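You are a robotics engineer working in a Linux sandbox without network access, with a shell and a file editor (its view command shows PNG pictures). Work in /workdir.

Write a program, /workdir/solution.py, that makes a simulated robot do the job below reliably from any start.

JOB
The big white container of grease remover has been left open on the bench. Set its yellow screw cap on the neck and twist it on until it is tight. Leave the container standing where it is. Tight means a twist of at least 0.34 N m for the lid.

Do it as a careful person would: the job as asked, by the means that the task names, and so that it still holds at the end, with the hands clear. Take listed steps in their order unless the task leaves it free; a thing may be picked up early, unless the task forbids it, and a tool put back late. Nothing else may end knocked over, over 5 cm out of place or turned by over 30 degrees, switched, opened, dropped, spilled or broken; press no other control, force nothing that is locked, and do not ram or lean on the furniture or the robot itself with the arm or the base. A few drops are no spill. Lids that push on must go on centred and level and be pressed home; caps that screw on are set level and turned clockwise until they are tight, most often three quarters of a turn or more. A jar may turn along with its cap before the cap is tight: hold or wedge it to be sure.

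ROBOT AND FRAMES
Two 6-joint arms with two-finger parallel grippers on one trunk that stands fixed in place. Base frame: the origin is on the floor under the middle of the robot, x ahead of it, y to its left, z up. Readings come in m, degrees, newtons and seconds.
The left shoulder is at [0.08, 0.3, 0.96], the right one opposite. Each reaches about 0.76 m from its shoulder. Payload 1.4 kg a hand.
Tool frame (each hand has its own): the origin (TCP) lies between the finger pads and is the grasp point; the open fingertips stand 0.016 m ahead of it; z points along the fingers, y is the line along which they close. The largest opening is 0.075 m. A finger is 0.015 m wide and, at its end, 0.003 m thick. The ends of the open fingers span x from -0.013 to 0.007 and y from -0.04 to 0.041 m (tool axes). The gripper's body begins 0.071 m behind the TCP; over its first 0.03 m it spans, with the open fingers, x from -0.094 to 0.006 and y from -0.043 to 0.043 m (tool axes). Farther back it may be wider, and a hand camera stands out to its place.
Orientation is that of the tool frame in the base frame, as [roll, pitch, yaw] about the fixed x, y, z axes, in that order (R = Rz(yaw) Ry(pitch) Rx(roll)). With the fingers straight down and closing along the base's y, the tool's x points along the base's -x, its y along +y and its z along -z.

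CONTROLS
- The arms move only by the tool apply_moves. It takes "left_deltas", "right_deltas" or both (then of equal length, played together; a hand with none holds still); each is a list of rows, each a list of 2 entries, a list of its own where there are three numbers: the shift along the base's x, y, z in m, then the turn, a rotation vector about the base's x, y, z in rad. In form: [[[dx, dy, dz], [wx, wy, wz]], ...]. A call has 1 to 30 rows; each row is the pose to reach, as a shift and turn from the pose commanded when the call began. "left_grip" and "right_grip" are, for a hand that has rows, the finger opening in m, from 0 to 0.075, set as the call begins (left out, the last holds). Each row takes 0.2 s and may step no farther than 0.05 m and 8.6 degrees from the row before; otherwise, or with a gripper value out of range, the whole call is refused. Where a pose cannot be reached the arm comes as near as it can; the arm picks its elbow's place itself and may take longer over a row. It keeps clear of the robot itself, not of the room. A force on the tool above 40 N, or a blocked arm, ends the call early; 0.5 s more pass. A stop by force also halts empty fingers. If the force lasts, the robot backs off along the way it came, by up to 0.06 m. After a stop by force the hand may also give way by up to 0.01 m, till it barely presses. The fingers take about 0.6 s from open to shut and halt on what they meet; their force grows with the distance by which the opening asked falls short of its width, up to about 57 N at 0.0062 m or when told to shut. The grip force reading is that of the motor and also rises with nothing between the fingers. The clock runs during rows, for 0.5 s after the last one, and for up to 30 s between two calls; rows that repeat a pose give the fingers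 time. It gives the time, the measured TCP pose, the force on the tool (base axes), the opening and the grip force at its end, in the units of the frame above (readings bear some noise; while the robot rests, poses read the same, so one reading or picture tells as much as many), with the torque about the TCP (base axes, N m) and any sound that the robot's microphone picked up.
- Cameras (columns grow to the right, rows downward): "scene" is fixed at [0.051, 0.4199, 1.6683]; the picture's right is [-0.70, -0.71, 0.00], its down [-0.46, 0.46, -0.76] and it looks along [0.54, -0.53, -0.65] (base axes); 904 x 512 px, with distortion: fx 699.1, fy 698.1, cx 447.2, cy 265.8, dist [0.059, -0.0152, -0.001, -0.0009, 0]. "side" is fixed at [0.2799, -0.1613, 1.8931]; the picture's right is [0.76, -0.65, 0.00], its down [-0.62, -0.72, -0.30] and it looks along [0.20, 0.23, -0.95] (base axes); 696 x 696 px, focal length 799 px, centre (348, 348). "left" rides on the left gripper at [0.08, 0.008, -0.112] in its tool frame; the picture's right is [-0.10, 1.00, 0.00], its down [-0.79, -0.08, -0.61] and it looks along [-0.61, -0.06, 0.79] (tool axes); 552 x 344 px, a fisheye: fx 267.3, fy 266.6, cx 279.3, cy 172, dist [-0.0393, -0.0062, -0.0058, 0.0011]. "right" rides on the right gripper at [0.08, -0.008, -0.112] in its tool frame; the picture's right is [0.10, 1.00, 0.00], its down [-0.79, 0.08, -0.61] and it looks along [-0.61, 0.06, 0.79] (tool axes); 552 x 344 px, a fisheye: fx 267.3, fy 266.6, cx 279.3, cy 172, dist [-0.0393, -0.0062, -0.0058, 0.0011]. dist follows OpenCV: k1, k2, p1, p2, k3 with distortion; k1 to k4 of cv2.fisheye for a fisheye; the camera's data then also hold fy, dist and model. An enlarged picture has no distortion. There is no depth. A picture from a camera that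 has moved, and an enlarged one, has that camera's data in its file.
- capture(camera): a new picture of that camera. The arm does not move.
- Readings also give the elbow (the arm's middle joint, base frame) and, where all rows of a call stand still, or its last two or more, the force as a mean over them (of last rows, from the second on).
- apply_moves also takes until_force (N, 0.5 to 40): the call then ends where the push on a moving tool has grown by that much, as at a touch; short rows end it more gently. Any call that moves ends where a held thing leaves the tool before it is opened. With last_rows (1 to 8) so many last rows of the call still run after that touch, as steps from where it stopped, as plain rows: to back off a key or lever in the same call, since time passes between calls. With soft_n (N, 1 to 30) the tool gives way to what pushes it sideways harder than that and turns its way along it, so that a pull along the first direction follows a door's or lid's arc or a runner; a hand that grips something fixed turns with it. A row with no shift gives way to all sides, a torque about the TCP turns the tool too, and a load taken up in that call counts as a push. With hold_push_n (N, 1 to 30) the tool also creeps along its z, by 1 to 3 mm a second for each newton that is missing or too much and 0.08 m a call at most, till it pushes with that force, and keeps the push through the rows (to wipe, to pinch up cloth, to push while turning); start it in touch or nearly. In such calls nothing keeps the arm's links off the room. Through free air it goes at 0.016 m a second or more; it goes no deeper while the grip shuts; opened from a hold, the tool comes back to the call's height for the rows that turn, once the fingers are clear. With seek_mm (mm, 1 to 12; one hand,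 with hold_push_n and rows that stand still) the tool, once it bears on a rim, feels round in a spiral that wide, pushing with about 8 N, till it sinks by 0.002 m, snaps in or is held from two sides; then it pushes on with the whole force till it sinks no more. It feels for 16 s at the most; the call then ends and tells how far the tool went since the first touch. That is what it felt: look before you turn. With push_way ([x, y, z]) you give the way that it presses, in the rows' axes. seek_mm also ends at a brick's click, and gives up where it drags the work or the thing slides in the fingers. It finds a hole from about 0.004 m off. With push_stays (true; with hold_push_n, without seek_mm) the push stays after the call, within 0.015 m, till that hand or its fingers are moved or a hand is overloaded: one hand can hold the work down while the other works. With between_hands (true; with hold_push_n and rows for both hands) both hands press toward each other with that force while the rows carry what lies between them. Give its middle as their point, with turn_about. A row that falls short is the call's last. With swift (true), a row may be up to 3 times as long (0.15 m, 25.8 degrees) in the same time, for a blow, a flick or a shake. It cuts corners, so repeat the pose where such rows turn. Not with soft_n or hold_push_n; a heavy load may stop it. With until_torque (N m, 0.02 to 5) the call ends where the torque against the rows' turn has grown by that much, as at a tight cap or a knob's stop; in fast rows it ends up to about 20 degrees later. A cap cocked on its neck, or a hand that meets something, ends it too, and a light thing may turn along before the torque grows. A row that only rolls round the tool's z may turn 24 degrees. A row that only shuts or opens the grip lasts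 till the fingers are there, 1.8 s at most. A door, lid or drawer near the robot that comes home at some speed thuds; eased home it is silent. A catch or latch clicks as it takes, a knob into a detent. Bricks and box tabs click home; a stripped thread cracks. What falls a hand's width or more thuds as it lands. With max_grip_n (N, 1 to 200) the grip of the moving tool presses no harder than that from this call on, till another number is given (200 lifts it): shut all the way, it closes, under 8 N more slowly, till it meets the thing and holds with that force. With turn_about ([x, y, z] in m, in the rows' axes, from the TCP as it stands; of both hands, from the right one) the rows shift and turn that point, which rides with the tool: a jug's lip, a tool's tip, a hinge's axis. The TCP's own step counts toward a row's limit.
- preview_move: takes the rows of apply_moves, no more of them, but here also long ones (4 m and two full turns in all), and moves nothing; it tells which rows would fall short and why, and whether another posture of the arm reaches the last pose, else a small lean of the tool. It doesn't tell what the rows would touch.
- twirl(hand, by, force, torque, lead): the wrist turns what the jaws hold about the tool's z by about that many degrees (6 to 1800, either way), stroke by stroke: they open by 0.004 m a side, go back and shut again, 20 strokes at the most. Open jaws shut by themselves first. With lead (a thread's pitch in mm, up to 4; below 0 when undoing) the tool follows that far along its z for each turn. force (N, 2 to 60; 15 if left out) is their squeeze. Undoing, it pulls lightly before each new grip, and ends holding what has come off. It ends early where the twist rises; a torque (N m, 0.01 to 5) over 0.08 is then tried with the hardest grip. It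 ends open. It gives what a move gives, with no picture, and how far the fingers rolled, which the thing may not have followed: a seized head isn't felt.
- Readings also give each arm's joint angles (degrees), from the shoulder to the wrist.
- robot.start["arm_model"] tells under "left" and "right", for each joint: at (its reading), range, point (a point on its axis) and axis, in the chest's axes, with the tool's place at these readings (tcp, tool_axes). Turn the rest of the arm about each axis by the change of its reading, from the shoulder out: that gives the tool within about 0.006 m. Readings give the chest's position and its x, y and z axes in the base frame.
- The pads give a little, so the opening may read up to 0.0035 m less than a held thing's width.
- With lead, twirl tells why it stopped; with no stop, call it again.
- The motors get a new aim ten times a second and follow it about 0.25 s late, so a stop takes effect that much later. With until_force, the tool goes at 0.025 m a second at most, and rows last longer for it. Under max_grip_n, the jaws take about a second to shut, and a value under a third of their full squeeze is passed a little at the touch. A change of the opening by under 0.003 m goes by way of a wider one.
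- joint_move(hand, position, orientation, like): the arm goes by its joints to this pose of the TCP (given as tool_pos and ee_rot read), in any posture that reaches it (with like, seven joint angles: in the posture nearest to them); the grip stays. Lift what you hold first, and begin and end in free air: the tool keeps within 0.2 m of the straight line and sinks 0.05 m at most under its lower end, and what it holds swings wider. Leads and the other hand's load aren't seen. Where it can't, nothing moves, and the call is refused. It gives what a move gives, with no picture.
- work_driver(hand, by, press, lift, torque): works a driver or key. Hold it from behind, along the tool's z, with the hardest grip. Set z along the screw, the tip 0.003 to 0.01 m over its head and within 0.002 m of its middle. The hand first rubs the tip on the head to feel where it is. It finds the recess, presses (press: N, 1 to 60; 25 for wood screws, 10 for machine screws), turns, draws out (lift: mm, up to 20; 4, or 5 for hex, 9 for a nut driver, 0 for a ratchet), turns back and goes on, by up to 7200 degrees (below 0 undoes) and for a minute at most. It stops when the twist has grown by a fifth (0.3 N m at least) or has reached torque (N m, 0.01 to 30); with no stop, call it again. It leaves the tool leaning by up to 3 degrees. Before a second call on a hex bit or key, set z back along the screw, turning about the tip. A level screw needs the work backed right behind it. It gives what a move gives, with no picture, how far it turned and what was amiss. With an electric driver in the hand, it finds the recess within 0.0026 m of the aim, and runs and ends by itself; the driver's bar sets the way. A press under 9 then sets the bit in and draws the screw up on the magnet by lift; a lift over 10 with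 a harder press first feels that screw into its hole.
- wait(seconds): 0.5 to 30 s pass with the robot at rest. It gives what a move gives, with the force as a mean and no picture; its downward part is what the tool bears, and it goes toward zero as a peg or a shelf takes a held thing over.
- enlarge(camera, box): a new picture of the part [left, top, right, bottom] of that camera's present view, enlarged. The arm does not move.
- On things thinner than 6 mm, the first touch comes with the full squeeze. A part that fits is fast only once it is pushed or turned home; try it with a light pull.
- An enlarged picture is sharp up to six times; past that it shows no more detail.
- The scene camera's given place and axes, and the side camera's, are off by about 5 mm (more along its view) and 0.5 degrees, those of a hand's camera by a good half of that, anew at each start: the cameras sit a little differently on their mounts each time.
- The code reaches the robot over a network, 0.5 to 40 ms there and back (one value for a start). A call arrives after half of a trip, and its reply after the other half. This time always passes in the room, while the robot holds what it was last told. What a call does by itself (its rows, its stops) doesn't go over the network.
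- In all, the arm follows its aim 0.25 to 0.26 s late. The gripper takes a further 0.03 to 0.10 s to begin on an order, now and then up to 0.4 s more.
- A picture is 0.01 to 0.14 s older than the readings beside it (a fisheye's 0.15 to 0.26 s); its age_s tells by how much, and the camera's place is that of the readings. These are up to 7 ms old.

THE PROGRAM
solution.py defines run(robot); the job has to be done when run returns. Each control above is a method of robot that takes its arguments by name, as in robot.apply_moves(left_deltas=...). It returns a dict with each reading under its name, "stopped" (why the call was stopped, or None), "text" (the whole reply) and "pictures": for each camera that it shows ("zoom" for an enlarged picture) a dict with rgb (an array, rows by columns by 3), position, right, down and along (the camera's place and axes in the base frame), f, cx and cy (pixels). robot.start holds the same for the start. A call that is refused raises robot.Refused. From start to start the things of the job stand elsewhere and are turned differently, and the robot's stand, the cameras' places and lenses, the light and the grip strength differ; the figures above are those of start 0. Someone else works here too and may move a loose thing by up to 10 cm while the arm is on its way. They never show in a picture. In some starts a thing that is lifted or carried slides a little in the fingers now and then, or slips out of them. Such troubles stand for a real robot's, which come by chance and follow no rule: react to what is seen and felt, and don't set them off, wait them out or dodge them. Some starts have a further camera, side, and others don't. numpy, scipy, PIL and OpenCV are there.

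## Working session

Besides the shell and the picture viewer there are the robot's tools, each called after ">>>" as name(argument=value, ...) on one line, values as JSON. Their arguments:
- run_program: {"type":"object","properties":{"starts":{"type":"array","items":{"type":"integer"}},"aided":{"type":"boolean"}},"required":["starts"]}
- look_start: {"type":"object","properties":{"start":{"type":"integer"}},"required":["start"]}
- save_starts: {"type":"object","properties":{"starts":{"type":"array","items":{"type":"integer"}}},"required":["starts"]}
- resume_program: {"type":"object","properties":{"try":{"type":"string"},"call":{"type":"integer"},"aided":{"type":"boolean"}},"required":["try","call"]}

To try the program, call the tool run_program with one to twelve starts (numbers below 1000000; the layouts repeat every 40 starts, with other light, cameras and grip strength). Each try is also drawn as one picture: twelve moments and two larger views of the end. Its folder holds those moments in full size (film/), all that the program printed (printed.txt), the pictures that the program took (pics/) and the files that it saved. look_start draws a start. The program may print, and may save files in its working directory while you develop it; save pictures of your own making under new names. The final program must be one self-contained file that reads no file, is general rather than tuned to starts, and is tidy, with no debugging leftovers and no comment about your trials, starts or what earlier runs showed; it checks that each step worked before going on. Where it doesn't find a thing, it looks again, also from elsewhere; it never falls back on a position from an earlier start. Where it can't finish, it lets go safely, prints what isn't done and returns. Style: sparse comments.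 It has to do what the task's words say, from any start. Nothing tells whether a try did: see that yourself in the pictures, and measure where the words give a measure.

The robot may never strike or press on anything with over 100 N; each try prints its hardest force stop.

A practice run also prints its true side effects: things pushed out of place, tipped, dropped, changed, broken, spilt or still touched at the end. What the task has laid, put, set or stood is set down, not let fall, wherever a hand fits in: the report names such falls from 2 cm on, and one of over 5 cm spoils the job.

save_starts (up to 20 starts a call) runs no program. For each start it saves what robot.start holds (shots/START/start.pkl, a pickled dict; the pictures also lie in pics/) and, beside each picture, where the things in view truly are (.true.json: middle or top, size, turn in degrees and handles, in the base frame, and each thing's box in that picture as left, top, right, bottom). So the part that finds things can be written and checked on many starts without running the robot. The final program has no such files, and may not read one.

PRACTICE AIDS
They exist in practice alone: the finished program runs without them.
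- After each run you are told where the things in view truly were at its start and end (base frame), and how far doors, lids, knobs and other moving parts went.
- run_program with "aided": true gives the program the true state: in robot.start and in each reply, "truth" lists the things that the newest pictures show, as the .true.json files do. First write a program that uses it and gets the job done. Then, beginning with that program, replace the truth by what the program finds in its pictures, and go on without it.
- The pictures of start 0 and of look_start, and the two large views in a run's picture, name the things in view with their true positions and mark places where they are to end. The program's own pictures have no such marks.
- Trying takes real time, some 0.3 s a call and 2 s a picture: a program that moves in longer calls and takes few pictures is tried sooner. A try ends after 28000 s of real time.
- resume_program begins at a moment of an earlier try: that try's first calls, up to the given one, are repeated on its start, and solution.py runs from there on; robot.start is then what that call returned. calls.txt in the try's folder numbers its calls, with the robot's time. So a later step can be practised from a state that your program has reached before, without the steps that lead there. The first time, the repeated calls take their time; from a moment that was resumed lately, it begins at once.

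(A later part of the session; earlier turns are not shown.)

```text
truly, parts that move: tool drawer slides from 0 (shut) to 360 (open) mm: 0 at the start, 0 to 0 on the way, 0 at the end; height gauge lever turns from 0 (shut) to 60 (open) degrees: -0 at the start, -0 to -0 on the way, -0 at the end; gauge platen slides from 0 (shut) to 55 (open) mm: -0 at the start, -0 to -0 on the way, -0 at the end

  > stroke 266.5165525979642 0.48357142857142854 25.0 True
t245 l n9 [0.7026 0.2572 1.0766] [-33.9   9.   -0.9] F[-8 -1 -2] Mz0.05 w75.0 lid rel[0 0 5] y19.0 t0 jug[0.702 0.259] y80.0 t0  
  > own left True 0.59 [0.7031 0.2596 1.0752] d [ 3.7  2.8 -1.1] tilt [ 1.  -1.3] 
t249 l n13 [0.7045 0.2552 1.0745] [25.7  8.8  0.5] F[-6  2 -2] Mz-0.03 w75.0 lid rel[0 0 5] y19.0 t0 jug[0.702 0.259] y80.0 t0  
  > own left True 0.48 [0.706  0.2603 1.0773] d [ 6.3 -1.2  3.1] tilt [-0.1  0.7] 
t252 l n4 [0.7069 0.2563 1.0762] [26.1  8.7  0.5] F[-15   3  -4] Mz-0.03 w75.0 lid rel[0 0 5] y19.0 t0 jug[0.702 0.259] y80.0 t0  
t254 l n1 [0.706  0.257  1.0758] [26.5  9.   0.6] F[-2  1  2] Mz-0.06 w46.5 lid rel[0 0 5] y20.0 t0 jug[0.702 0.259] y80.0 t0  
t256 l n4 [0.7048 0.2551 1.0738] [23.   9.   0.8] F[11 -2  8] Mz0.48 w46.5 lid rel[0 0 5] y17.0 t0 jug[0.701 0.258] y77.0 t0  
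  > twist 0.44 0.46 22
t257 l n4 [0.7048 0.2579 1.0733] [20.7  9.2  1.1] F[ 8 -4  6] Mz0.59 w46.5 lid rel[0 0 5] y14.0 t0 jug[0.701 0.257] y75.0 t0  
  > twist 0.55 0.52 25
t259 l n8 [0.7049 0.2582 1.0755] [21.1  8.9  1.1] F[-8  2 -5] Mz0.27 w46.5 lid rel[0 0 5] y14.0 t0 jug[0.701 0.257] y75.0 t0  
t261 l n1 [0.7045 0.2573 1.0753] [21.   8.8  1. ] F[0 0 0] Mz0.00 w74.5 lid rel[0 0 5] y14.0 t0 jug[0.701 0.257] y75.0 t0  
  > stroke 272.25258386348565 0.49357142857142855 25 True
t262 l n2 [0.7046 0.2569 1.0745] [21.   8.9  1.1] F[-5  2 -2] Mz0.00 w74.5 lid rel[0 0 5] y14.0 t0 jug[0.701 0.257] y75.0 t0  
t262 l n1 [0.7046 0.2571 1.0748] [21.   8.9  1. ] F[1 0 0] Mz0.00 w74.5 lid rel[0 0 5] y14.0 t0 jug[0.701 0.257] y75.0 t0  
t265 l n9 [0.6321 0.2273 1.1117] [20.8  8.9  1.3] F[ 6 -1  1] Mz-0.06 w74.5 lid rel[0 0 5] y14.0 t0 jug[0.701 0.257] y75.0 t0  
t271 l n27 [0.3986 0.299  0.8909] [-0.3 91.3  0.3] F[-5  0  0] Mz0.08 w74.5 lid rel[0 0 5] y14.0 t0 jug[0.701 0.257] y75.0 t0  
  > held True [0.94 0.96 0.22] [-1.  -0.8  4.9] tilt [0.1 0.3] 0.3 err 0.2 surprise [-1.  -0.8 -2.1] 0.3 lid rel[0 0 5] y14.0 t0 jug[0.701 0.257] y75.0 t0
t278 r n27 [ 0.3939 -0.2994  0.8843] [ 0.6 90.7  0.4] F[1 1 2] Mz0.01 w0.0 lid rel[0 0 5] y14.0 t0 jug[0.701 0.257] y75.0 t0  
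t279 r n1 [ 0.3928 -0.3009  0.8828] [ 0.2 91.1  0.4] F[-1  0  0] Mz0.00 w74.5 lid rel[0 0 5] y14.0 t0 jug[0.701 0.257] y75.0 t0  
  > jug side 0.7 [0.6987 0.2565 1.071 ] 72 True
  > jug scene 0.62 [0.6972 0.2546 1.071 ] 78 True
  > survey 0.47600000000000015 [0.6987 0.2565 1.071 ] 72 True None ['side', 'scene']
Done: the cap is on the container and tight.

start 4: the program ran to its end; ended at 359 s after 279 calls; force stops 0; side effects: none; picture: runs/029_start4/film.png
truly, at the start (base frame, m): grease remover container middle [0.744, 0.12, 0.941], turned 173.0 degrees; lid middle [0.667, -0.09, 0.811], turned -90.0 degrees; tool drawer middle [0.703, -0.13, 0.687], slid to 0.0 (shut 0.0, open 0.36)
truly, at the end (base frame, m): grease remover container middle [0.749, 0.126, 0.941], turned 166.0 degrees; tool drawer middle [0.703, -0.13, 0.687], slid to 0.0 (shut 0.0, open 0.36); lid middle [0.749, 0.126, 1.076], turned 2.0 degrees
truly, parts that move: tool drawer slides from 0 (shut) to 360 (open) mm: 0 at the start, 0 to 0 on the way, 0 at the end; height gauge lever turns from 0 (shut) to 60 (open) degrees: -0 at the start, -0 to -0 on the way, -0 at the end; gauge platen slides from 0 (shut) to 55 (open) mm: -0 at the start, -0 to -0 on the way, -0 at the end; air valve turns from 0 (shut) to 90 (open) degrees: 0 at the start, 0 to 0 on the way, 0 at the end; gauge start button slides from 0 (shut) to 4 (open) mm: -0 at the start, -0 to -0 on the way, -0 at the end; mastering button slides from 0 (shut) to 4 (open) mm: -0 at the start, -0 to -0 on the way, -0 at the end; height gauge zero button slides from 0 (shut) to 4 (open) mm: -0 at the start, -0 to -0 on the way, -0 at the end; reset button slides from 0 (shut) to 4 (open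) mm: -0 at the start, -0 to -0 on the way, -0 at the end
 y2.0 t0 jug[0.749 0.126] y166.0 t0  
  > jug side 0.76 [0.7482 0.128  1.071 ] 168 True
  > jug scene 0.65 [0.749  0.1258 1.071 ] 168 True
  > survey 0.5280000000000002 [0.7482 0.128  1.071 ] 168 True None ['side', 'scene']
t309 l n24 [0.6568 0.1517 1.0984] [-13.9   1.2  -0.1] F[-2  1  1] Mz0.04 w75.0 lid rel[0 0 5] y2.0 t0 jug[0.749 0.126] y166.0 t0  
  > own left False 0.19 [0.7288 0.1281 1.0654] d [ 75.6  -5.7 -33. ] tilt [-0.8 -0.1] [np.float64(0.07738095238095238)]
Setback: the cap is not where it was seen.
t315 l n25 [0.3975 0.2985 0.8861] [-0.7 89.8  0.3] F[ 1 -1  1] Mz-0.04 w75.0 lid rel[0 0 5] y2.0 t0 jug[0.749 0.126] y166.0 t0  
  > jug side 0.76 [0.7483 0.1279 1.071 ] 168 True
  > jug scene 0.66 [0.749  0.1258 1.071 ] 168 True
  > survey 0.5280000000000002 [0.7483 0.1279 1.071 ] 168 True None ['side', 'scene']
t323 l n24 [0.6579 0.1522 1.0969] [-14.    1.5  -0.1] F[1 0 2] Mz0.04 w75.0 lid rel[0 0 5] y2.0 t0 jug[0.749 0.126] y166.0 t0  
  > own left False 0.2 [0.7317 0.1278 1.0663] d [ 77.5  -6.  -30.5] tilt [-0.9 -0.1] [np.float64(0.09302325581395349)]
Setback: the cap is not where it was seen.
t330 l n25 [0.3983 0.2988 0.8852] [-0.9 89.8  0.5] F[3 0 1] Mz0.02 w75.0 lid rel[0 0 5] y2.0 t0 jug[0.749 0.126] y166.0 t0  
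  > jug side 0.76 [0.7482 0.128  1.071 ] 168 True
  > jug scene 0.66 [0.7489 0.1258 1.071 ] 168 True
  > survey 0.5280000000000002 [0.7482 0.128  1.071 ] 168 True None ['side', 'scene']
t338 l n24 [0.6562 0.1521 1.0981] [-14.1   1.3  -0.1] F[1 0 2] Mz0.06 w75.0 lid rel[0 0 5] y2.0 t0 jug[0.749 0.126] y166.0 t0  
  > own left False 0.19 [0.7292 0.1282 1.0659] d [ 76.6  -5.5 -32.2] tilt [-1.2 -0.3] [np.float64(0.09580838323353294)]
Setback: the cap is not where it was seen.
t345 l n25 [0.3968 0.2991 0.8843] [-0.9 90.2  0.4] F[1 0 1] Mz0.04 w75.0 lid rel[0 0 5] y2.0 t0 jug[0.749 0.126] y166.0 t0  
  > jug side 0.76 [0.7482 0.128  1.071 ] 168 True
  > jug scene 0.66 [0.749  0.1258 1.071 ] 168 True
  > survey 0.5280000000000002 [0.7482 0.128  1.071 ] 168 True None ['side', 'scene']
t352 l n24 [0.6567 0.1519 1.0987] [-13.8   1.2  -0.2] F[0 0 1] Mz0.05 w75.0 lid rel[0 0 5] y2.0 t0 jug[0.749 0.126] y166.0 t0  
  > own left False 0.2 [0.7278 0.1286 1.066 ] d [ 74.7  -5.5 -32.6] tilt [-0.7 -0.2] [np.float64(0.08982035928143713)]
Setback: the cap is not where it was seen.
t359 l n25 [0.3982 0.2994 0.8854] [-0.9 89.7  0.4] F[2 0 2] Mz-0.03 w75.0 lid rel[0 0 5] y2.0 t0 jug[0.749 0.126] y166.0 t0  
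Not done: the cap is on the neck but not tight.

start 5: the program ran to its end; ended at 312 s after 271 calls; force stops 0; side effects: none; picture: runs/029_start5/film.png
truly, at the start (base frame, m): grease remover container middle [0.754, 0.102, 0.941], turned 78.0 degrees; lid middle [0.63, 0.033, 0.811], turned -90.0 degrees; tool drawer middle [0.703, -0.13, 0.687], slid to 0.0 (shut 0.0, open 0.36)
truly, at the end (base frame, m): grease remover container middle [0.753, 0.102, 0.941], turned 72.0 degrees; tool drawer middle [0.703, -0.13, 0.687], slid to 0.0 (shut 0.0, open 0.36); lid middle [0.753, 0.102, 1.076], turned 4.0 degrees
truly, parts that move: tool drawer slides from 0 (shut) to 360 (open) mm: 0 at the start, 0 to 0 on the way, 0 at the end; height gauge lever turns from 0 (shut) to 60 (open) degrees: -0 at the start, -0 to -0 on the way, -0 at the end; gauge platen slides from 0 (shut) to 55 (open) mm: -0 at the start, -0 to -0 on the way, -0 at the end; height gauge zero button slides from 0 (shut) to 4 (open) mm: -0 at the start, -0 to -0 on the way, -0 at the end; air valve turns from 0 (shut) to 90 (open) degrees: 0 at the start, 0 to 0 on the way, 0 at the end; gauge start button slides from 0 (shut) to 4 (open) mm: -0 at the start, -0 to -0 on the way, -0 at the end
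8 w74.6 lid rel[0 0 5] y10.0 t0 jug[0.755 0.102] y75.0 t0  
  > own left True 0.56 [0.7493 0.1056 1.0729] d [ 1.3  3.8 -8. ] tilt [ 0.1 -0.5] 
t278 l n12 [0.7421 0.0979 1.1006] [10.2 -2.6 -1.9] F[-15   8  -4] Mz-0.07 w74.6 lid rel[0 0 5] y10.0 t0 jug[0.755 0.102] y75.0 t0  
  > own left True 0.57 [0.7555 0.1004 1.073 ] d [ 5.1 -1.1 -2.5] tilt [-0.8  0.2] 
t281 l n4 [0.7426 0.0976 1.1011] [10.2 -2.3 -1.7] F[-9  4 -2] Mz-0.04 w74.6 lid rel[0 0 5] y10.0 t0 jug[0.755 0.102] y75.0 t0  
t283 l n1 [0.7433 0.0971 1.0999] [10.3 -2.3 -1.6] F[-5  3  0] Mz-0.26 w46.4 lid rel[0 0 5] y10.0 t0 jug[0.755 0.102] y75.0 t0  
t285 l n4 [0.7421 0.0964 1.0965] [ 7.2 -1.9 -1.2] F[ 2 -2  5] Mz0.50 w46.4 lid rel[0 0 5] y7.0 t0 jug[0.754 0.102] y73.0 t0  
  > twist 0.46 0.47 22
t286 l n4 [0.7414 0.0971 1.0971] [ 4.4 -2.1 -1. ] F[ 8 -5  6] Mz0.61 w46.4 lid rel[0 0 5] y4.0 t0 jug[0.753 0.102] y72.0 t0  
  > twist 0.57 0.54 25
t288 l n8 [0.741  0.0996 1.1003] [ 4.7 -2.7 -1.3] F[-6  3 -2] Mz0.11 w46.4 lid rel[0 0 5] y4.0 t0 jug[0.753 0.102] y72.0 t0  
t289 l n1 [0.7405 0.0989 1.1003] [ 4.8 -2.7 -1.4] F[-3  1 -2] Mz0.02 w74.9 lid rel[0 0 5] y4.0 t0 jug[0.753 0.102] y72.0 t0  
  > stroke 271.61376865321915 0.5107142857142857 25 True
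t290 l n2 [0.7407 0.0994 1.1013] [ 4.8 -2.8 -1.6] F[ 9 -3  2] Mz-0.02 w74.9 lid rel[0 0 5] y4.0 t0 jug[0.753 0.102] y72.0 t0  
t291 l n1 [0.7408 0.0995 1.1011] [ 4.8 -2.8 -1.6] F[ 6 -2  1] Mz-0.05 w74.9 lid rel[0 0 5] y4.0 t0 jug[0.753 0.102] y72.0 t0  
t293 l n9 [0.6587 0.0984 1.1252] [ 4.6 -2.8 -1.9] F[10 -5  1] Mz-0.04 w74.9 lid rel[0 0 5] y4.0 t0 jug[0.753 0.102] y72.0 t0  
t299 l n28 [0.4025 0.2989 0.8892] [-2.1 85.6  1.8] F[-1 -1  1] Mz0.05 w74.9 lid rel[0 0 5] y4.0 t0 jug[0.753 0.102] y72.0 t0  
  > held True [0.86 1.   0.61] [-0.2 -0.3  4.7] tilt [-0.4  0.3] 0.5 err 0.1 surprise [-0.2 -0.3 -2.3] 0.5 lid rel[0 0 5] y4.0 t0 jug[0.753 0.102] y72.0 t0
t307 r n30 [ 0.605  -0.2397  0.9452] [43.6 45.6 -4.5] F[12 -1  1] Mz0.03 w0.0 lid rel[0 0 5] y4.0 t0 jug[0.753 0.102] y72.0 t0  
t310 r n12 [ 0.4092 -0.2998  0.8864] [ 1.6 89.3  4.3] F[ 9  0 -1] Mz0.08 w0.0 lid rel[0 0 5] y4.0 t0 jug[0.753 0.102] y72.0 t0  
t312 r n1 [ 0.4091 -0.3     0.8861] [ 1.6 89.3  4.4] F[-1  0 -1] Mz0.00 w74.9 lid rel[0 0 5] y4.0 t0 jug[0.753 0.102] y72.0 t0  
  > jug side 0.72 [0.7515 0.102  1.071 ] 72 True
  > jug scene 0.69 [0.7512 0.1037 1.071 ] 66 True
  > survey 0.5300000000000002 [0.7515 0.102  1.071 ] 72 True None ['side', 'scene']
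Done: the cap is on the container and tight.

start 8: the program ran to its end; ended at 297 s after 249 calls; force stops 0; side effects: none; picture: runs/029_start8/film.png
truly, at the start (base frame, m): grease remover container middle [0.601, 0.138, 0.941], turned -62.0 degrees; tool drawer middle [0.653, -0.13, 0.687], slid to 0.0 (shut 0.0, open 0.36); lid middle [0.7, -0.09, 0.811], turned -90.0 degrees; inspection pad middle [0.812, -0.15, 0.804], turned -87.0 degrees
truly, at the end (base frame, m): grease remover container middle [0.597, 0.134, 0.941], turned -74.0 degrees; lid middle [0.597, 0.134, 1.076], turned 11.0 degrees; tool drawer middle [0.653, -0.13, 0.687], slid to 0.0 (shut 0.0, open 0.36); inspection pad middle [0.812, -0.15, 0.804], turned -87.0 degrees
truly, parts that move: tool drawer slides from 0 (shut) to 360 (open) mm: 0 at the start, 0 to 0 on the way, 0 at the end; height gauge lever turns from 0 (shut) to 60 (open) degrees: -0 at the start, -0 to -0 on the way, -0 at the end; gauge platen slides from 0 (shut) to 55 (open) mm: -0 at the start, -0 to -0 on the way, -0 at the end; air valve turns from 0 (shut) to 90 (open) degrees: 0 at the start, 0 to 0 on the way, 0 at the end; gauge start button slides from 0 (shut) to 4 (open) mm: -0 at the start, -0 to -0 on the way, -0 at the end; mastering button slides from 0 (shut) to 4 (open) mm: -0 at the start, -0 to -0 on the way, -0 at the end; reset button slides from 0 (shut) to 4 (open) mm: -0 at the start, -0 to -0 on the way, -0 at the end; belt speed dial turns from 0 (shut) to 120 (open) degrees: 60 at the start, 60 to 60 on the way, 60 at the end
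5 w74.9 lid rel[0 0 5] y16.0 t0 jug[0.6 0.137] y-68.0 t0  
  > own left True 0.55 [0.5961 0.1416 1.0752] d [ 1.5  1.2 -1.9] tilt [-0.1 -0.5] 
t264 l n13 [0.5957 0.1327 1.0823] [13.9  6.8 -2.6] F[-6  6 -2] Mz-0.07 w74.9 lid rel[0 0 5] y16.0 t0 jug[0.6 0.137] y-68.0 t0  
  > own left True 0.6 [0.5998 0.1366 1.0741] d [ 3.  -0.3 -0.6] tilt [1.4 0.1] 
t267 l n4 [0.5947 0.1327 1.0807] [13.7  7.  -2.4] F[ 4 -2  1] Mz-0.01 w74.9 lid rel[0 0 5] y16.0 t0 jug[0.6 0.137] y-68.0 t0  
t270 l n1 [0.5936 0.1344 1.0784] [14.3  7.5 -1.9] F[2 0 0] Mz-0.10 w46.4 lid rel[0 0 5] y17.0 t0 jug[0.6 0.137] y-68.0 t0  
t271 l n4 [0.5929 0.1335 1.0764] [11.2  7.1 -1.5] F[ 6 -3  8] Mz0.60 w46.4 lid rel[0 0 5] y14.0 t0 jug[0.598 0.135] y-71.0 t0  
  > twist 0.57 0.56 22
t272 l n4 [0.5914 0.1317 1.0766] [ 7.9  7.1 -1.4] F[ 3 -4  6] Mz0.45 w46.4 lid rel[0 0 5] y11.0 t0 jug[0.597 0.134] y-74.0 t0  
  > twist 0.42 0.46 25
t274 l n8 [0.5911 0.132  1.0785] [ 8.2  6.7 -2. ] F[1 0 0] Mz0.18 w46.4 lid rel[0 0 5] y11.0 t0 jug[0.597 0.134] y-74.0 t0  
t275 l n1 [0.591  0.1322 1.0785] [ 8.3  6.7 -2. ] F[0 0 0] Mz0.02 w74.9 lid rel[0 0 5] y11.0 t0 jug[0.597 0.134] y-74.0 t0  
  > stroke 277.5972770147483 0.4978571428571429 25 True
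t276 l n2 [0.5909 0.1319 1.0786] [ 8.3  6.7 -2.1] F[ 1 -1  0] Mz-0.02 w74.9 lid rel[0 0 5] y11.0 t0 jug[0.597 0.134] y-74.0 t0  
t277 l n1 [0.5909 0.1319 1.0786] [ 8.3  6.7 -2.1] F[ 0  1 -1] Mz-0.01 w74.9 lid rel[0 0 5] y11.0 t0 jug[0.597 0.134] y-74.0 t0  
t279 l n9 [0.5131 0.122  1.1152] [ 8.5  6.4 -2.5] F[ 4 -2  1] Mz-0.06 w74.9 lid rel[0 0 5] y11.0 t0 jug[0.597 0.134] y-74.0 t0  
t285 l n23 [0.4024 0.2989 0.8889] [ 1.3 88.3  0.4] F[-3 -1  1] Mz0.00 w74.9 lid rel[0 0 5] y11.0 t0 jug[0.597 0.134] y-74.0 t0  
  > held True [0.84 0.95 0.99] [-3.1 -4.2  4.6] tilt [ 0.9 -0.4] 1.0 err 0.2 surprise [-3.1 -4.2 -2.4] 1.0 lid rel[0 0 5] y11.0 t0 jug[0.597 0.134] y-74.0 t0
t292 r n30 [ 0.5583 -0.2216  0.9466] [41.7 50.7  3. ] F[3 0 1] Mz0.06 w0.0 lid rel[0 0 5] y11.0 t0 jug[0.597 0.134] y-74.0 t0  
t296 r n13 [ 0.3982 -0.2946  0.8828] [ 1.1 90.   0.8] F[7 0 0] Mz0.05 w0.0 lid rel[0 0 5] y11.0 t0 jug[0.597 0.134] y-74.0 t0  
t297 r n1 [ 0.3984 -0.2942  0.8824] [ 1.2 90.   0.9] F[1 1 0] Mz-0.01 w74.9 lid rel[0 0 5] y11.0 t0 jug[0.597 0.134] y-74.0 t0  
  > jug side 0.72 [0.5955 0.1343 1.071 ] 282 True
  > jug scene 0.51 [0.5932 0.1331 1.071 ] 108 True
  > survey 0.48000000000000015 [0.5955 0.1343 1.071 ] 282 True None ['side', 'scene']
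Done: the cap is on the container and tight.

start 18: the program ran to its end; ended at 292 s after 260 calls; force stops 0; side effects: none; picture: runs/029_start18/film.png
truly, at the start (base frame, m): grease remover container middle [0.751, 0.104, 0.941], turned -103.0 degrees; lid middle [0.665, -0.09, 0.811], turned -90.0 degrees; tool drawer middle [0.703, -0.13, 0.687], slid to 0.0 (shut 0.0, open 0.36)
truly, at the end (base frame, m): grease remover container middle [0.753, 0.11, 0.941], turned -118.0 degrees; tool drawer middle [0.703, -0.13, 0.687], slid to 0.0 (shut 0.0, open 0.36); lid middle [0.753, 0.11, 1.076], turned -15.0 degrees
truly, parts that move: tool drawer slides from 0 (shut) to 360 (open) mm: 0 at the start, 0 to 0 on the way, 0 at the end; height gauge lever turns from 0 (shut) to 60 (open) degrees: -0 at the start, -0 to -0 on the way, -0 at the end; gauge platen slides from 0 (shut) to 55 (open) mm: -0 at the start, -0 to -0 on the way, -0 at the end; gauge start button slides from 0 (shut) to 4 (open) mm: -0 at the start, -0 to -0 on the way, -0 at the end; height gauge zero button slides from 0 (shut) to 4 (open) mm: -0 at the start, -0 to -0 on the way, -0 at the end; mastering button slides from 0 (shut) to 4 (open) mm: -0 at the start, -0 to -0 on the way, -0 at the end; air valve turns from 0 (shut) to 90 (open) degrees: 0 at the start, 0 to 0 on the way, 0 at the end; reset button slides from 0 (shut) to 4 (open) mm: -0 at the start, -0 to -0 on the way, -0 at the end
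1054 1.0727] d [ 5.1  2.7 10.6] tilt [-1.5 -0. ] 
t261 l n4 [0.7347 0.1084 1.1112] [16.8 -2.2 -3.9] F[-17   6  -4] Mz0.04 w75.0 lid rel[0 0 5] y-7.0 t0 jug[0.754 0.108] y-110.0 t0  
t263 l n2 [0.7322 0.1089 1.1044] [17.  -0.1 -2.1] F[ 7 -3  1] Mz0.05 w75.0 lid rel[0 0 5] y-7.0 t0 jug[0.754 0.108] y-110.0 t0  
t265 l n1 [0.7321 0.105  1.1024] [15.7  0.4 -1.8] F[-4  1  0] Mz0.20 w46.4 lid rel[0 0 5] y-7.0 t0 jug[0.754 0.108] y-110.0 t0  
t267 l n4 [0.729  0.104  1.0941] [12.2 -0.6 -1.4] F[ 9 -6  8] Mz0.37 w46.4 lid rel[0 0 5] y-10.0 t0 jug[0.753 0.108] y-113.0 t0  
  > twist 0.34 0.38 22
t268 l n4 [0.7282 0.1054 1.0979] [10.1 -1.5 -1.4] F[ 5 -3  5] Mz0.54 w46.4 lid rel[0 0 5] y-11.0 t0 jug[0.753 0.108] y-114.0 t0  
  > twist 0.51 0.47 25
t269 l n4 [0.7277 0.1074 1.0983] [ 6.6 -1.7 -1. ] F[ 4 -3  7] Mz0.62 w46.4 lid rel[0 0 5] y-15.0 t0 jug[0.753 0.11] y-118.0 t0  
  > twist 0.59 0.56 28
t272 l n8 [0.7268 0.1085 1.102 ] [ 6.9 -2.  -1.3] F[-2  1 -1] Mz0.20 w46.4 lid rel[0 0 5] y-15.0 t0 jug[0.753 0.11] y-118.0 t0  
t272 l n1 [0.7268 0.1077 1.1047] [ 6.7 -2.1 -1.4] F[-4  3  0] Mz0.05 w75.0 lid rel[0 0 5] y-15.0 t0 jug[0.753 0.11] y-118.0 t0  
  > stroke 275.0502030172402 0.5528571428571429 28 True
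t273 l n2 [0.7268 0.1082 1.1062] [ 6.6 -2.1 -1.4] F[ 4 -2  2] Mz0.00 w75.0 lid rel[0 0 5] y-15.0 t0 jug[0.753 0.11] y-118.0 t0  
t274 l n1 [0.7268 0.1081 1.1058] [ 6.7 -2.  -1.3] F[-1  1 -1] Mz0.00 w75.0 lid rel[0 0 5] y-15.0 t0 jug[0.753 0.11] y-118.0 t0  
t276 l n9 [0.6448 0.1065 1.1275] [ 6.6 -1.8 -1.4] F[ 6 -3  2] Mz-0.03 w75.0 lid rel[0 0 5] y-15.0 t0 jug[0.753 0.11] y-118.0 t0  
t283 l n28 [0.3989 0.3052 0.8939] [ 0.2 85.7  3.6] F[2 0 1] Mz0.01 w75.0 lid rel[0 0 5] y-15.0 t0 jug[0.753 0.11] y-118.0 t0  
  > held True [0.72 0.75 0.29] [2.2 5.4 5.5] tilt [ 0.1 -1. ] 1.0 err 0.2 surprise [ 2.2  5.4 -1.5] 1.0 lid rel[0 0 5] y-15.0 t0 jug[0.753 0.11] y-118.0 t0
t290 r n30 [ 0.4263 -0.2953  0.8855] [-2.2 87.7  2.3] F[6 1 0] Mz0.02 w0.0 lid rel[0 0 5] y-15.0 t0 jug[0.753 0.11] y-118.0 t0  
t291 r n1 [ 0.4195 -0.2972  0.8841] [-2.9 89.1  2.1] F[6 0 0] Mz0.08 w0.0 lid rel[0 0 5] y-15.0 t0 jug[0.753 0.11] y-118.0 t0  
t292 r n1 [ 0.4188 -0.2973  0.8841] [-3.1 89.4  2.1] F[3 0 1] Mz0.01 w75.0 lid rel[0 0 5] y-15.0 t0 jug[0.753 0.11] y-118.0 t0  
  > jug side 0.76 [0.7495 0.1121 1.071 ] 240 True
  > jug scene 0.67 [0.7468 0.1114 1.071 ] 240 True
  > survey 0.5280000000000002 [0.7495 0.1121 1.071 ] 240 True None ['side', 'scene']
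Done: the cap is on the container and tight.

start 20: the program ran to its end; ended at 647 s after 504 calls; force stops 0; side effects: none; picture: runs/029_start20/film.png
truly, at the start (base frame, m): grease remover container middle [0.718, 0.082, 0.941], turned 74.0 degrees; lid middle [0.727, -0.14, 0.811], turned -90.0 degrees; tool drawer middle [0.703, -0.18, 0.687], slid to 0.0 (shut 0.0, open 0.36)
truly, at the end (base frame, m): grease remover container middle [0.718, 0.082, 0.941], turned 74.0 degrees; lid middle [0.588, 0.094, 0.811], turned -76.0 degrees; tool drawer middle [0.703, -0.18, 0.687], slid to 0.0 (shut 0.0, open 0.36)
truly, parts that move: tool drawer slides from 0 (shut) to 360 (open) mm: 0 at the start, 0 to 0 on the way, 0 at the end; height gauge lever turns from 0 (shut) to 60 (open) degrees: -0 at the start, -0 to -0 on the way, -0 at the end; gauge platen slides from 0 (shut) to 55 (open) mm: -0 at the start, -0 to -0 on the way, -0 at the end; air valve turns from 0 (shut) to 90 (open) degrees: 0 at the start, 0 to 0 on the way, 0 at the end; gauge start button slides from 0 (shut) to 4 (open) mm: -0 at the start, -0 to -0 on the way, -0 at the end; mastering button slides from 0 (shut) to 4 (open) mm: -0 at the start, -0 to -0 on the way, -0 at the end; height gauge zero button slides from 0 (shut) to 4 (open) mm: -0 at the start, -0 to -0 on the way, -0 at the end; reset button slides from 0 (shut) to 4 (open) mm: -0 at the start, -0 to -0 on the way, -0 at the end
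0003 1.    ] 0.92
  > checkpoint standoff call 476
  > held True [0.63 0.15 0.72] [-78.4  27.4  60. ] tilt [-0.4 -0.6] 0.7 err 0.2 surprise [-4.1  5.5  6.2] 1.8 lid [0.64 0.109 1.131] y-97.0 t1 jug[0.718 0.082] y74.0 t0
t610 l n8 [0.7232 0.091  1.0924] [-20.8   3.2   2.8] F[-8  3 -2] Mz0.08 w46.0 lid rel[-2 3 36] y-98.0 t1 jug[0.718 0.082] y74.0 t0  
  > held False [0.17 0.05 0.04] [11.4  7.  36.2] tilt [0.7 0.3] 0.8 err 0.6 surprise [11.7  6.7 -4.2] 1.0 lid rel[-2 3 36] y-98.0 t1 jug[0.718 0.082] y74.0 t0
Setback: the cap in the hand is not clearly seen.
t618 r n30 [ 0.4122 -0.2971  0.8882] [ 3.8 87.   1.5] F[3 0 2] Mz0.06 w0.0 lid rel[-2 3 36] y-98.0 t1 jug[0.718 0.082] y74.0 t0  
t618 r n2 [ 0.3971 -0.3014  0.8853] [-0.  90.  -0.2] F[9 0 0] Mz0.02 w0.0 lid rel[-2 3 36] y-98.0 t1 jug[0.718 0.082] y74.0 t0  
t620 r n1 [ 0.3972 -0.3009  0.8849] [ 0.1 90.  -0.1] F[2 0 0] Mz-0.04 w75.0 lid rel[-2 4 36] y-98.0 t1 jug[0.718 0.082] y74.0 t0  
t621 l n2 [0.7232 0.091  1.0938] [-20.8   3.3   2.9] F[-1  0  0] Mz-0.01 w46.0 lid rel[-2 4 37] y-98.0 t1 jug[0.718 0.082] y74.0 t0  
t623 l n10 [0.65   0.1136 1.1181] [-20.8   3.6   2.8] F[ 5 -1  1] Mz0.01 w46.0 lid [0.643 0.109 1.132] y-98.0 t1 jug[0.718 0.082] y74.0 t0  
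  > own left True 0.76 [0.6436 0.1026 1.1269] d [ 6.9 -0.9  2.2] tilt [0.5 0.6] 
  > jug side 0.55 [0.715  0.0825 1.071 ] 78 False
  > neck side [0.7145 0.0824 1.0711] [0.0003 0.0001 1.    ] 0.96
t630 l n15 [0.5944 0.0958 0.9079] [-0.   3.3  4.2] F[-2  2  4] Mz-0.01 w46.0 lid [0.588 0.095 0.922] y-77.0 t1 jug[0.718 0.082] y74.0 t0  
  > own left True 0.83 [0.5851 0.0916 0.9207] d [ 6.7 -0.9  2.6] tilt [1.  0.1] 
t634 l n14 [0.5937 0.0937 0.7974] [0.1 1.6 4.1] F[-3  2  5] Mz-0.04 w46.0 lid [0.588 0.094 0.812] y-77.0 t2 jug[0.718 0.082] y74.0 t0  
t635 l n2 [0.5944 0.0939 0.7976] [0.  1.6 4. ] F[-1  2  0] Mz-0.03 w46.0 lid [0.588 0.094 0.812] y-77.0 t2 jug[0.718 0.082] y74.0 t0  
t636 l n1 [0.5943 0.0937 0.7976] [0.  1.6 4. ] F[-2  2  0] Mz-0.01 w75.0 lid [0.588 0.094 0.811] y-76.0 t0 jug[0.718 0.082] y74.0 t0  
t639 l n9 [0.5156 0.0854 0.8241] [-0.3  3.5  4.2] F[ 2  0 -3] Mz-0.03 w75.0 lid [0.588 0.094 0.811] y-76.0 t0 jug[0.718 0.082] y74.0 t0  
t645 l n30 [0.4538 0.2952 0.8986] [-2.1 74.8  2.5] F[-6 -1 -2] Mz0.05 w75.0 lid [0.588 0.094 0.811] y-76.0 t0 jug[0.718 0.082] y74.0 t0  
t647 l n5 [0.4021 0.2996 0.8923] [-2.4 91.3 -3.9] F[ 1 -1 -1] Mz-0.01 w75.0 lid [0.588 0.094 0.811] y-76.0 t0 jug[0.718 0.082] y74.0 t0  
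Not done: the cap is not screwed on.

start 23: the program ran to its end; ended at 605 s after 472 calls; force stops 0; side effects: none; picture: runs/029_start23/film.png
truly, at the start (base frame, m): grease remover container middle [0.722, 0.083, 0.941], turned -3.0 degrees; lid middle [0.728, -0.09, 0.811], turned -90.0 degrees; tool drawer middle [0.703, -0.13, 0.687], slid to 0.0 (shut 0.0, open 0.36)
truly, at the end (base frame, m): grease remover container middle [0.722, 0.083, 0.941], turned -3.0 degrees; lid middle [0.591, -0.036, 0.811], turned -93.0 degrees; tool drawer middle [0.703, -0.13, 0.687], slid to 0.0 (shut 0.0, open 0.36)
truly, parts that move: tool drawer slides from 0 (shut) to 360 (open) mm: 0 at the start, 0 to 0 on the way, 0 at the end; height gauge lever turns from 0 (shut) to 60 (open) degrees: -0 at the start, -0 to -0 on the way, -0 at the end; gauge platen slides from 0 (shut) to 55 (open) mm: -0 at the start, -0 to -0 on the way, -0 at the end; air valve turns from 0 (shut) to 90 (open) degrees: 0 at the start, 0 to 0 on the way, 0 at the end; gauge start button slides from 0 (shut) to 4 (open) mm: -0 at the start, -0 to -0 on the way, -0 at the end; mastering button slides from 0 (shut) to 4 (open) mm: -0 at the start, -0 to -0 on the way, -0 at the end; height gauge zero button slides from 0 (shut) to 4 (open) mm: -0 at the start, -0 to -0 on the way, -0 at the end; reset button slides from 0 (shut) to 4 (open) mm: -0 at the start, -0 to -0 on the way, -0 at the end
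ilt [-0.9 -0.7] 
  > jug side 0.56 [0.7175 0.0875 1.071 ] 354 False
  > neck side [0.7194 0.0874 1.0711] [0.0002 0.0001 1.    ] 0.95
t569 l n20 [0.6404 0.1098 1.1285] [-18.7   1.6   0.2] F[ 6 -4  1] Mz0.07 w46.7 lid rel[-76 21 54] y-110.0 t1 jug[0.722 0.083] y-3.0 t0  
  > own left True 0.72 [0.6437 0.1128 1.1239] d [3.5 2.1 2.1] tilt [-0.4 -0. ] 
  > neck right [0.7196 0.0863 1.0712] [ 0.002  -0.0001  1.    ] 0.91
  > checkpoint standoff call 450
  > held False [0.73 0.   0.56] [-76.1  21.7  53.8] tilt [ 0.9 -0.6] 1.0 err 0.3 surprise [-0.4 -3.8  1. ] 1.4 lid rel[-76 22 54] y-110.0 t1 jug[0.722 0.083] y-3.0 t0
Setback: the cap in the hand is not clearly seen.
t578 r n30 [ 0.4101 -0.2973  0.8861] [ 3.8 87.1  1.3] F[2 0 1] Mz-0.01 w0.0 lid rel[-76 22 54] y-110.0 t1 jug[0.722 0.083] y-3.0 t0  
t579 r n2 [ 0.3962 -0.3025  0.8849] [ 0.3 90.1 -0.3] F[4 0 0] Mz0.04 w0.0 lid rel[-76 22 54] y-110.0 t1 jug[0.722 0.083] y-3.0 t0  
t580 r n1 [ 0.3949 -0.3039  0.8847] [-0.1 90.3 -0.5] F[3 0 0] Mz0.01 w74.5 lid rel[-76 22 54] y-110.0 t1 jug[0.722 0.083] y-3.0 t0  
t581 l n2 [0.6402 0.1095 1.1291] [-18.6   1.4   0.2] F[-2  1 -1] Mz0.00 w46.7 lid rel[-76 22 55] y-110.0 t1 jug[0.722 0.083] y-3.0 t0  
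  > own left True 0.71 [0.6435 0.1126 1.1244] d [3.5 2.  2. ] tilt [-0.2  0. ] 
  > jug side 0.6 [0.7175 0.0875 1.071 ] 354 False
  > neck side [0.7194 0.0874 1.071 ] [0.0002 0.     1.    ] 0.94
t588 l n20 [ 0.5836 -0.0351  0.923 ] [-1.2  1.8 -0.1] F[0 0 3] Mz-0.02 w46.7 lid [0.59 -0.034 0.92] y-93.0 t0 jug[0.722 0.083] y-3.0 t0  
  > own left True 0.78 [ 0.5839 -0.0291  0.9197] d [3.1 2.4 1.9] tilt [-0.9 -0.2] 
t593 l n14 [ 0.5838 -0.0376  0.8147] [-1.2  2.7 -0.2] F[-5  5  4] Mz0.03 w46.7 lid [0.59 -0.036 0.812] y-93.0 t1 jug[0.722 0.083] y-3.0 t0  
t594 l n2 [ 0.5843 -0.0371  0.8158] [-1.2  2.7 -0.3] F[ 2 -2 -3] Mz0.01 w46.7 lid [0.59 -0.036 0.812] y-93.0 t1 jug[0.722 0.083] y-3.0 t0  
t595 l n1 [ 0.5839 -0.0375  0.8154] [-1.2  2.7 -0.2] F[-1  0  0] Mz-0.01 w74.7 lid [0.591 -0.036 0.811] y-93.0 t0 jug[0.722 0.083] y-3.0 t0  
t597 l n9 [ 0.5042 -0.0372  0.8429] [-1.4  2.9  0.3] F[ 2 -2 -4] Mz-0.04 w74.7 lid [0.591 -0.036 0.811] y-93.0 t0 jug[0.722 0.083] y-3.0 t0  
t604 l n30 [0.4082 0.2959 0.8864] [-2.  86.2  0.8] F[-7 -1 -1] Mz0.03 w74.7 lid [0.591 -0.036 0.811] y-93.0 t0 jug[0.722 0.083] y-3.0 t0  
t605 l n2 [0.4023 0.2973 0.8891] [-1.3 88.7 -0.3] F[-4  0  0] Mz-0.03 w74.7 lid [0.591 -0.036 0.811] y-93.0 t0 jug[0.722 0.083] y-3.0 t0  
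Not done: the cap is not screwed on.

start 24: the program ran to its end; ended at 177 s after 124 calls; force stops 0; side effects: none; picture: runs/029_start24/film.png
truly, at the start (base frame, m): grease remover container middle [0.586, 0.138, 0.941], turned -163.0 degrees; lid middle [0.58, 0.011, 0.811], turned -90.0 degrees; tool drawer middle [0.653, -0.08, 0.687], slid to 0.0 (shut 0.0, open 0.36)
truly, at the end (base frame, m): grease remover container middle [0.586, 0.138, 0.941], turned -163.0 degrees
truly, parts that move: tool drawer slides from 0 (shut) to 360 (open) mm: 0 at the start, 0 to 0 on the way, 0 at the end; height gauge lever turns from 0 (shut) to 60 (open) degrees: -0 at the start, -0 to -0 on the way, -0 at the end; gauge platen slides from 0 (shut) to 55 (open) mm: -0 at the start, -0 to -0 on the way, -0 at the end; air valve turns from 0 (shut) to 90 (open) degrees: 0 at the start, 0 to 0 on the way, 0 at the end; height gauge zero button slides from 0 (shut) to 4 (open) mm: -0 at the start, -0 to -0 on the way, -0 at the end; gauge start button slides from 0 (shut) to 4 (open) mm: -0 at the start, -0 to -0 on the way, -0 at the end
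0 t0  
t162 r n25 [ 0.5609 -0.0571  1.3158] [ 67.9   8.  -63.4] F[8 2 8] Mz0.01 w0.0 lid [0.54 -0.051 0.811] y-142.0 t0 jug[0.586 0.138] y-163.0 t0  
  > jug side 0.56 [0.585 0.14  1.071] 198 False
  > neck side [0.5842 0.1389 1.0712] [0.001 0.    1.   ] 0.57
  > neck right [0.5831 0.1486 1.1002] [-0.0815 -0.0273  0.9963] 0.89
  > neck right [0.5841 0.1385 1.0713] [-0.      0.0003  1.    ] 0.9
t167 l n22 [0.1846 0.2456 0.8035] [-14.1 106.3  -3. ] F[0 1 2] Mz0.00 w75.0 lid [0.54 -0.051 0.811] y-142.0 t0 jug[0.586 0.138] y-163.0 t0  
  > jug side 0.56 [0.585 0.14  1.071] 198 False
  > neck side [0.5842 0.1389 1.0711] [0.001 0.    1.   ] 0.57
  > own left False 0.0 [ 0.5396 -0.0574  0.811 ] d [ 418.1 -207.4    7.5] tilt [0. 0.] 
Setback: the cap is not where it was seen.
t172 l n20 [0.2497 0.3689 0.7078] [-13.1 137.1  13.1] F[ 2  0 -1] Mz0.03 w75.0 lid [0.54 -0.051 0.811] y-142.0 t0 jug[0.586 0.138] y-163.0 t0 stopped in row 9 (left hand): the arm was blocked; the commanded pose is now the measured one 
Setback: stopped in row 9 (left hand): the arm was blocked; the commanded pose is now the measured one.
t173 l n30 [0.2557 0.3721 0.7024] [-14.5 137.   14.3] F[-1  0  0] Mz0.02 w75.0 lid [0.54 -0.051 0.811] y-142.0 t0 jug[0.586 0.138] y-163.0 t0 stopped in row 3 (left hand): the arm was blocked (forearm on something outside); the commanded pose is now the measured one 
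Setback: stopped in row 3 (left hand): the arm was blocked (forearm on something outside); the commanded pose is now the measured one.
t174 l n30 [0.2571 0.3769 0.7045] [-15.9 137.5  15.5] F[-1  0  3] Mz0.00 w75.0 lid [0.54 -0.051 0.811] y-142.0 t0 jug[0.586 0.138] y-163.0 t0 stopped in row 3 (left hand): the arm was blocked (forearm on something outside); the commanded pose is now the measured one 
Setback: stopped in row 3 (left hand): the arm was blocked (forearm on something outside); the commanded pose is now the measured one.
t176 l n30 [0.258  0.3815 0.7081] [-17.4 138.4  16.5] F[-2  1  2] Mz-0.02 w75.0 lid [0.54 -0.051 0.811] y-142.0 t0 jug[0.586 0.138] y-163.0 t0 stopped in row 3 (left hand): the arm was blocked (forearm on something outside); the commanded pose is now the measured one 
t177 l n30 [0.2584 0.3848 0.7111] [-18.4 139.1  17.3] F[-2  0  2] Mz0.00 w75.0 lid [0.54 -0.051 0.811] y-142.0 t0 jug[0.586 0.138] y-163.0 t0 stopped in row 3 (left hand): the arm was blocked (forearm on something outside); the commanded pose is now the measured one 
Not done: the cap is not screwed on.

start 29: the program ran to its end; ended at 302 s after 266 calls; force stops 0; side effects: none; picture: runs/029_start29/film.png
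truly, at the start (base frame, m): grease remover container middle [0.663, 0.078, 0.941], turned -168.0 degrees; lid middle [0.726, -0.14, 0.811], turned -90.0 degrees; tool drawer middle [0.753, -0.18, 0.687], slid to 0.0 (shut 0.0, open 0.36)
truly, at the end (base frame, m): grease remover container middle [0.661, 0.078, 0.941], turned -174.0 degrees; lid middle [0.661, 0.078, 1.076], turned 6.0 degrees; tool drawer middle [0.753, -0.18, 0.687], slid to 0.0 (shut 0.0, open 0.36)
truly, parts that move: tool drawer slides from 0 (shut) to 360 (open) mm: 0 at the start, 0 to 0 on the way, 0 at the end; height gauge lever turns from 0 (shut) to 60 (open) degrees: -0 at the start, -0 to -0 on the way, -0 at the end; gauge platen slides from 0 (shut) to 55 (open) mm: -0 at the start, -0 to -0 on the way, -0 at the end; gauge start button slides from 0 (shut) to 4 (open) mm: -0 at the start, -0 to -0 on the way, -0 at the end; mastering button slides from 0 (shut) to 4 (open) mm: -0 at the start, -0 to -0 on the way, -0 at the end; height gauge zero button slides from 0 (shut) to 4 (open) mm: -0 at the start, -0 to -0 on the way, -0 at the end; air valve turns from 0 (shut) to 90 (open) degrees: 0 at the start, 0 to 0 on the way, 0 at the end; reset button slides from 0 (shut) to 4 (open) mm: -0 at the start, -0 to -0 on the way, -0 at the end
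75.0 lid rel[0 0 5] y12.0 t0 jug[0.661 0.078] y-170.0 t0  
  > own left True 0.63 [0.6587 0.0776 1.0734] d [ 5.1 -1.6 -1.9] tilt [0.4 0.8] 
t268 l n14 [0.6548 0.073  1.0902] [ 8.6  5.7 -0.7] F[-3  3 -1] Mz-0.05 w75.0 lid rel[0 0 5] y12.0 t0 jug[0.661 0.078] y-170.0 t0  
  > own left True 0.55 [0.6543 0.0846 1.0753] d [ 2.6 -1.1 -1.3] tilt [0.7 0.8] 
t271 l n4 [0.6553 0.0735 1.0906] [ 8.6  5.6 -0.7] F[-2  1  0] Mz-0.04 w75.0 lid rel[0 0 5] y12.0 t0 jug[0.661 0.078] y-170.0 t0  
t273 l n1 [0.655  0.0734 1.09  ] [ 8.8  5.6 -0.9] F[0 0 0] Mz0.23 w46.2 lid rel[0 0 5] y12.0 t0 jug[0.661 0.078] y-170.0 t0  
t275 l n4 [0.6556 0.0729 1.0883] [ 5.3  5.9 -0.4] F[11 -6  6] Mz0.54 w46.2 lid rel[0 0 5] y9.0 t0 jug[0.661 0.078] y-172.0 t0  
  > twist 0.5 0.5 19
t276 l n4 [0.6558 0.0726 1.088 ] [ 2.7  5.9 -0.1] F[ 4 -3  6] Mz0.52 w46.2 lid rel[0 0 5] y6.0 t0 jug[0.661 0.078] y-174.0 t0  
  > twist 0.48 0.48 22
t278 l n8 [0.6559 0.075  1.0909] [2.9 5.3 0.2] F[ 6 -4  2] Mz0.21 w46.2 lid rel[0 0 5] y6.0 t0 jug[0.661 0.078] y-174.0 t0  
t279 l n1 [0.656  0.0748 1.0906] [2.8 5.3 0.3] F[ 2 -1  0] Mz0.08 w75.0 lid rel[0 0 5] y6.0 t0 jug[0.661 0.078] y-174.0 t0  
  > stroke 268.3295910220935 0.48571428571428577 22.0 True
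t280 l n2 [0.6563 0.0744 1.0919] [2.7 5.  0.2] F[ 2 -2  0] Mz0.01 w75.0 lid rel[0 0 5] y6.0 t0 jug[0.661 0.078] y-174.0 t0  
t281 l n1 [0.6564 0.0744 1.0918] [2.6 5.  0.2] F[ 1 -1  0] Mz0.04 w75.0 lid rel[0 0 5] y6.0 t0 jug[0.661 0.078] y-174.0 t0  
t283 l n9 [0.5787 0.0717 1.129 ] [ 2.3  4.7 -0.3] F[ 5 -2  2] Mz-0.02 w75.0 lid rel[0 0 5] y6.0 t0 jug[0.661 0.078] y-174.0 t0  
t289 l n28 [0.4132 0.2935 0.8876] [-2.5 87.4 -0.6] F[-7  0  0] Mz0.01 w75.0 lid rel[0 0 5] y6.0 t0 jug[0.661 0.078] y-174.0 t0  
  > held True [0.36 0.6  0.58] [-1.5  0.8  3.5] tilt [1.6 2. ] 2.6 err 0.3 surprise [-1.5  0.8 -3.5] 2.6 lid rel[0 0 5] y6.0 t0 jug[0.661 0.078] y-174.0 t0
t297 r n30 [ 0.5596 -0.2452  0.9733] [41.  44.9 -5.5] F[-1  0  0] Mz0.06 w0.0 lid rel[0 0 5] y6.0 t0 jug[0.661 0.078] y-174.0 t0  
t301 r n14 [ 0.4048 -0.2943  0.885 ] [-1.6 89.4  1.3] F[2 1 2] Mz-0.04 w0.0 lid rel[0 0 5] y6.0 t0 jug[0.661 0.078] y-174.0 t0  
t302 r n1 [ 0.403  -0.2948  0.8838] [-1.8 89.8  1.2] F[0 0 0] Mz0.03 w75.0 lid rel[0 0 5] y6.0 t0 jug[0.661 0.078] y-174.0 t0  
  > jug side 0.66 [0.6569 0.0834 1.071 ] 186 True
  > jug scene 0.67 [0.6536 0.0815 1.071 ] 186 True
  > survey 0.5760000000000003 [0.6569 0.0834 1.071 ] 186 True None ['side', 'scene']
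Done: the cap is on the container and tight.
```

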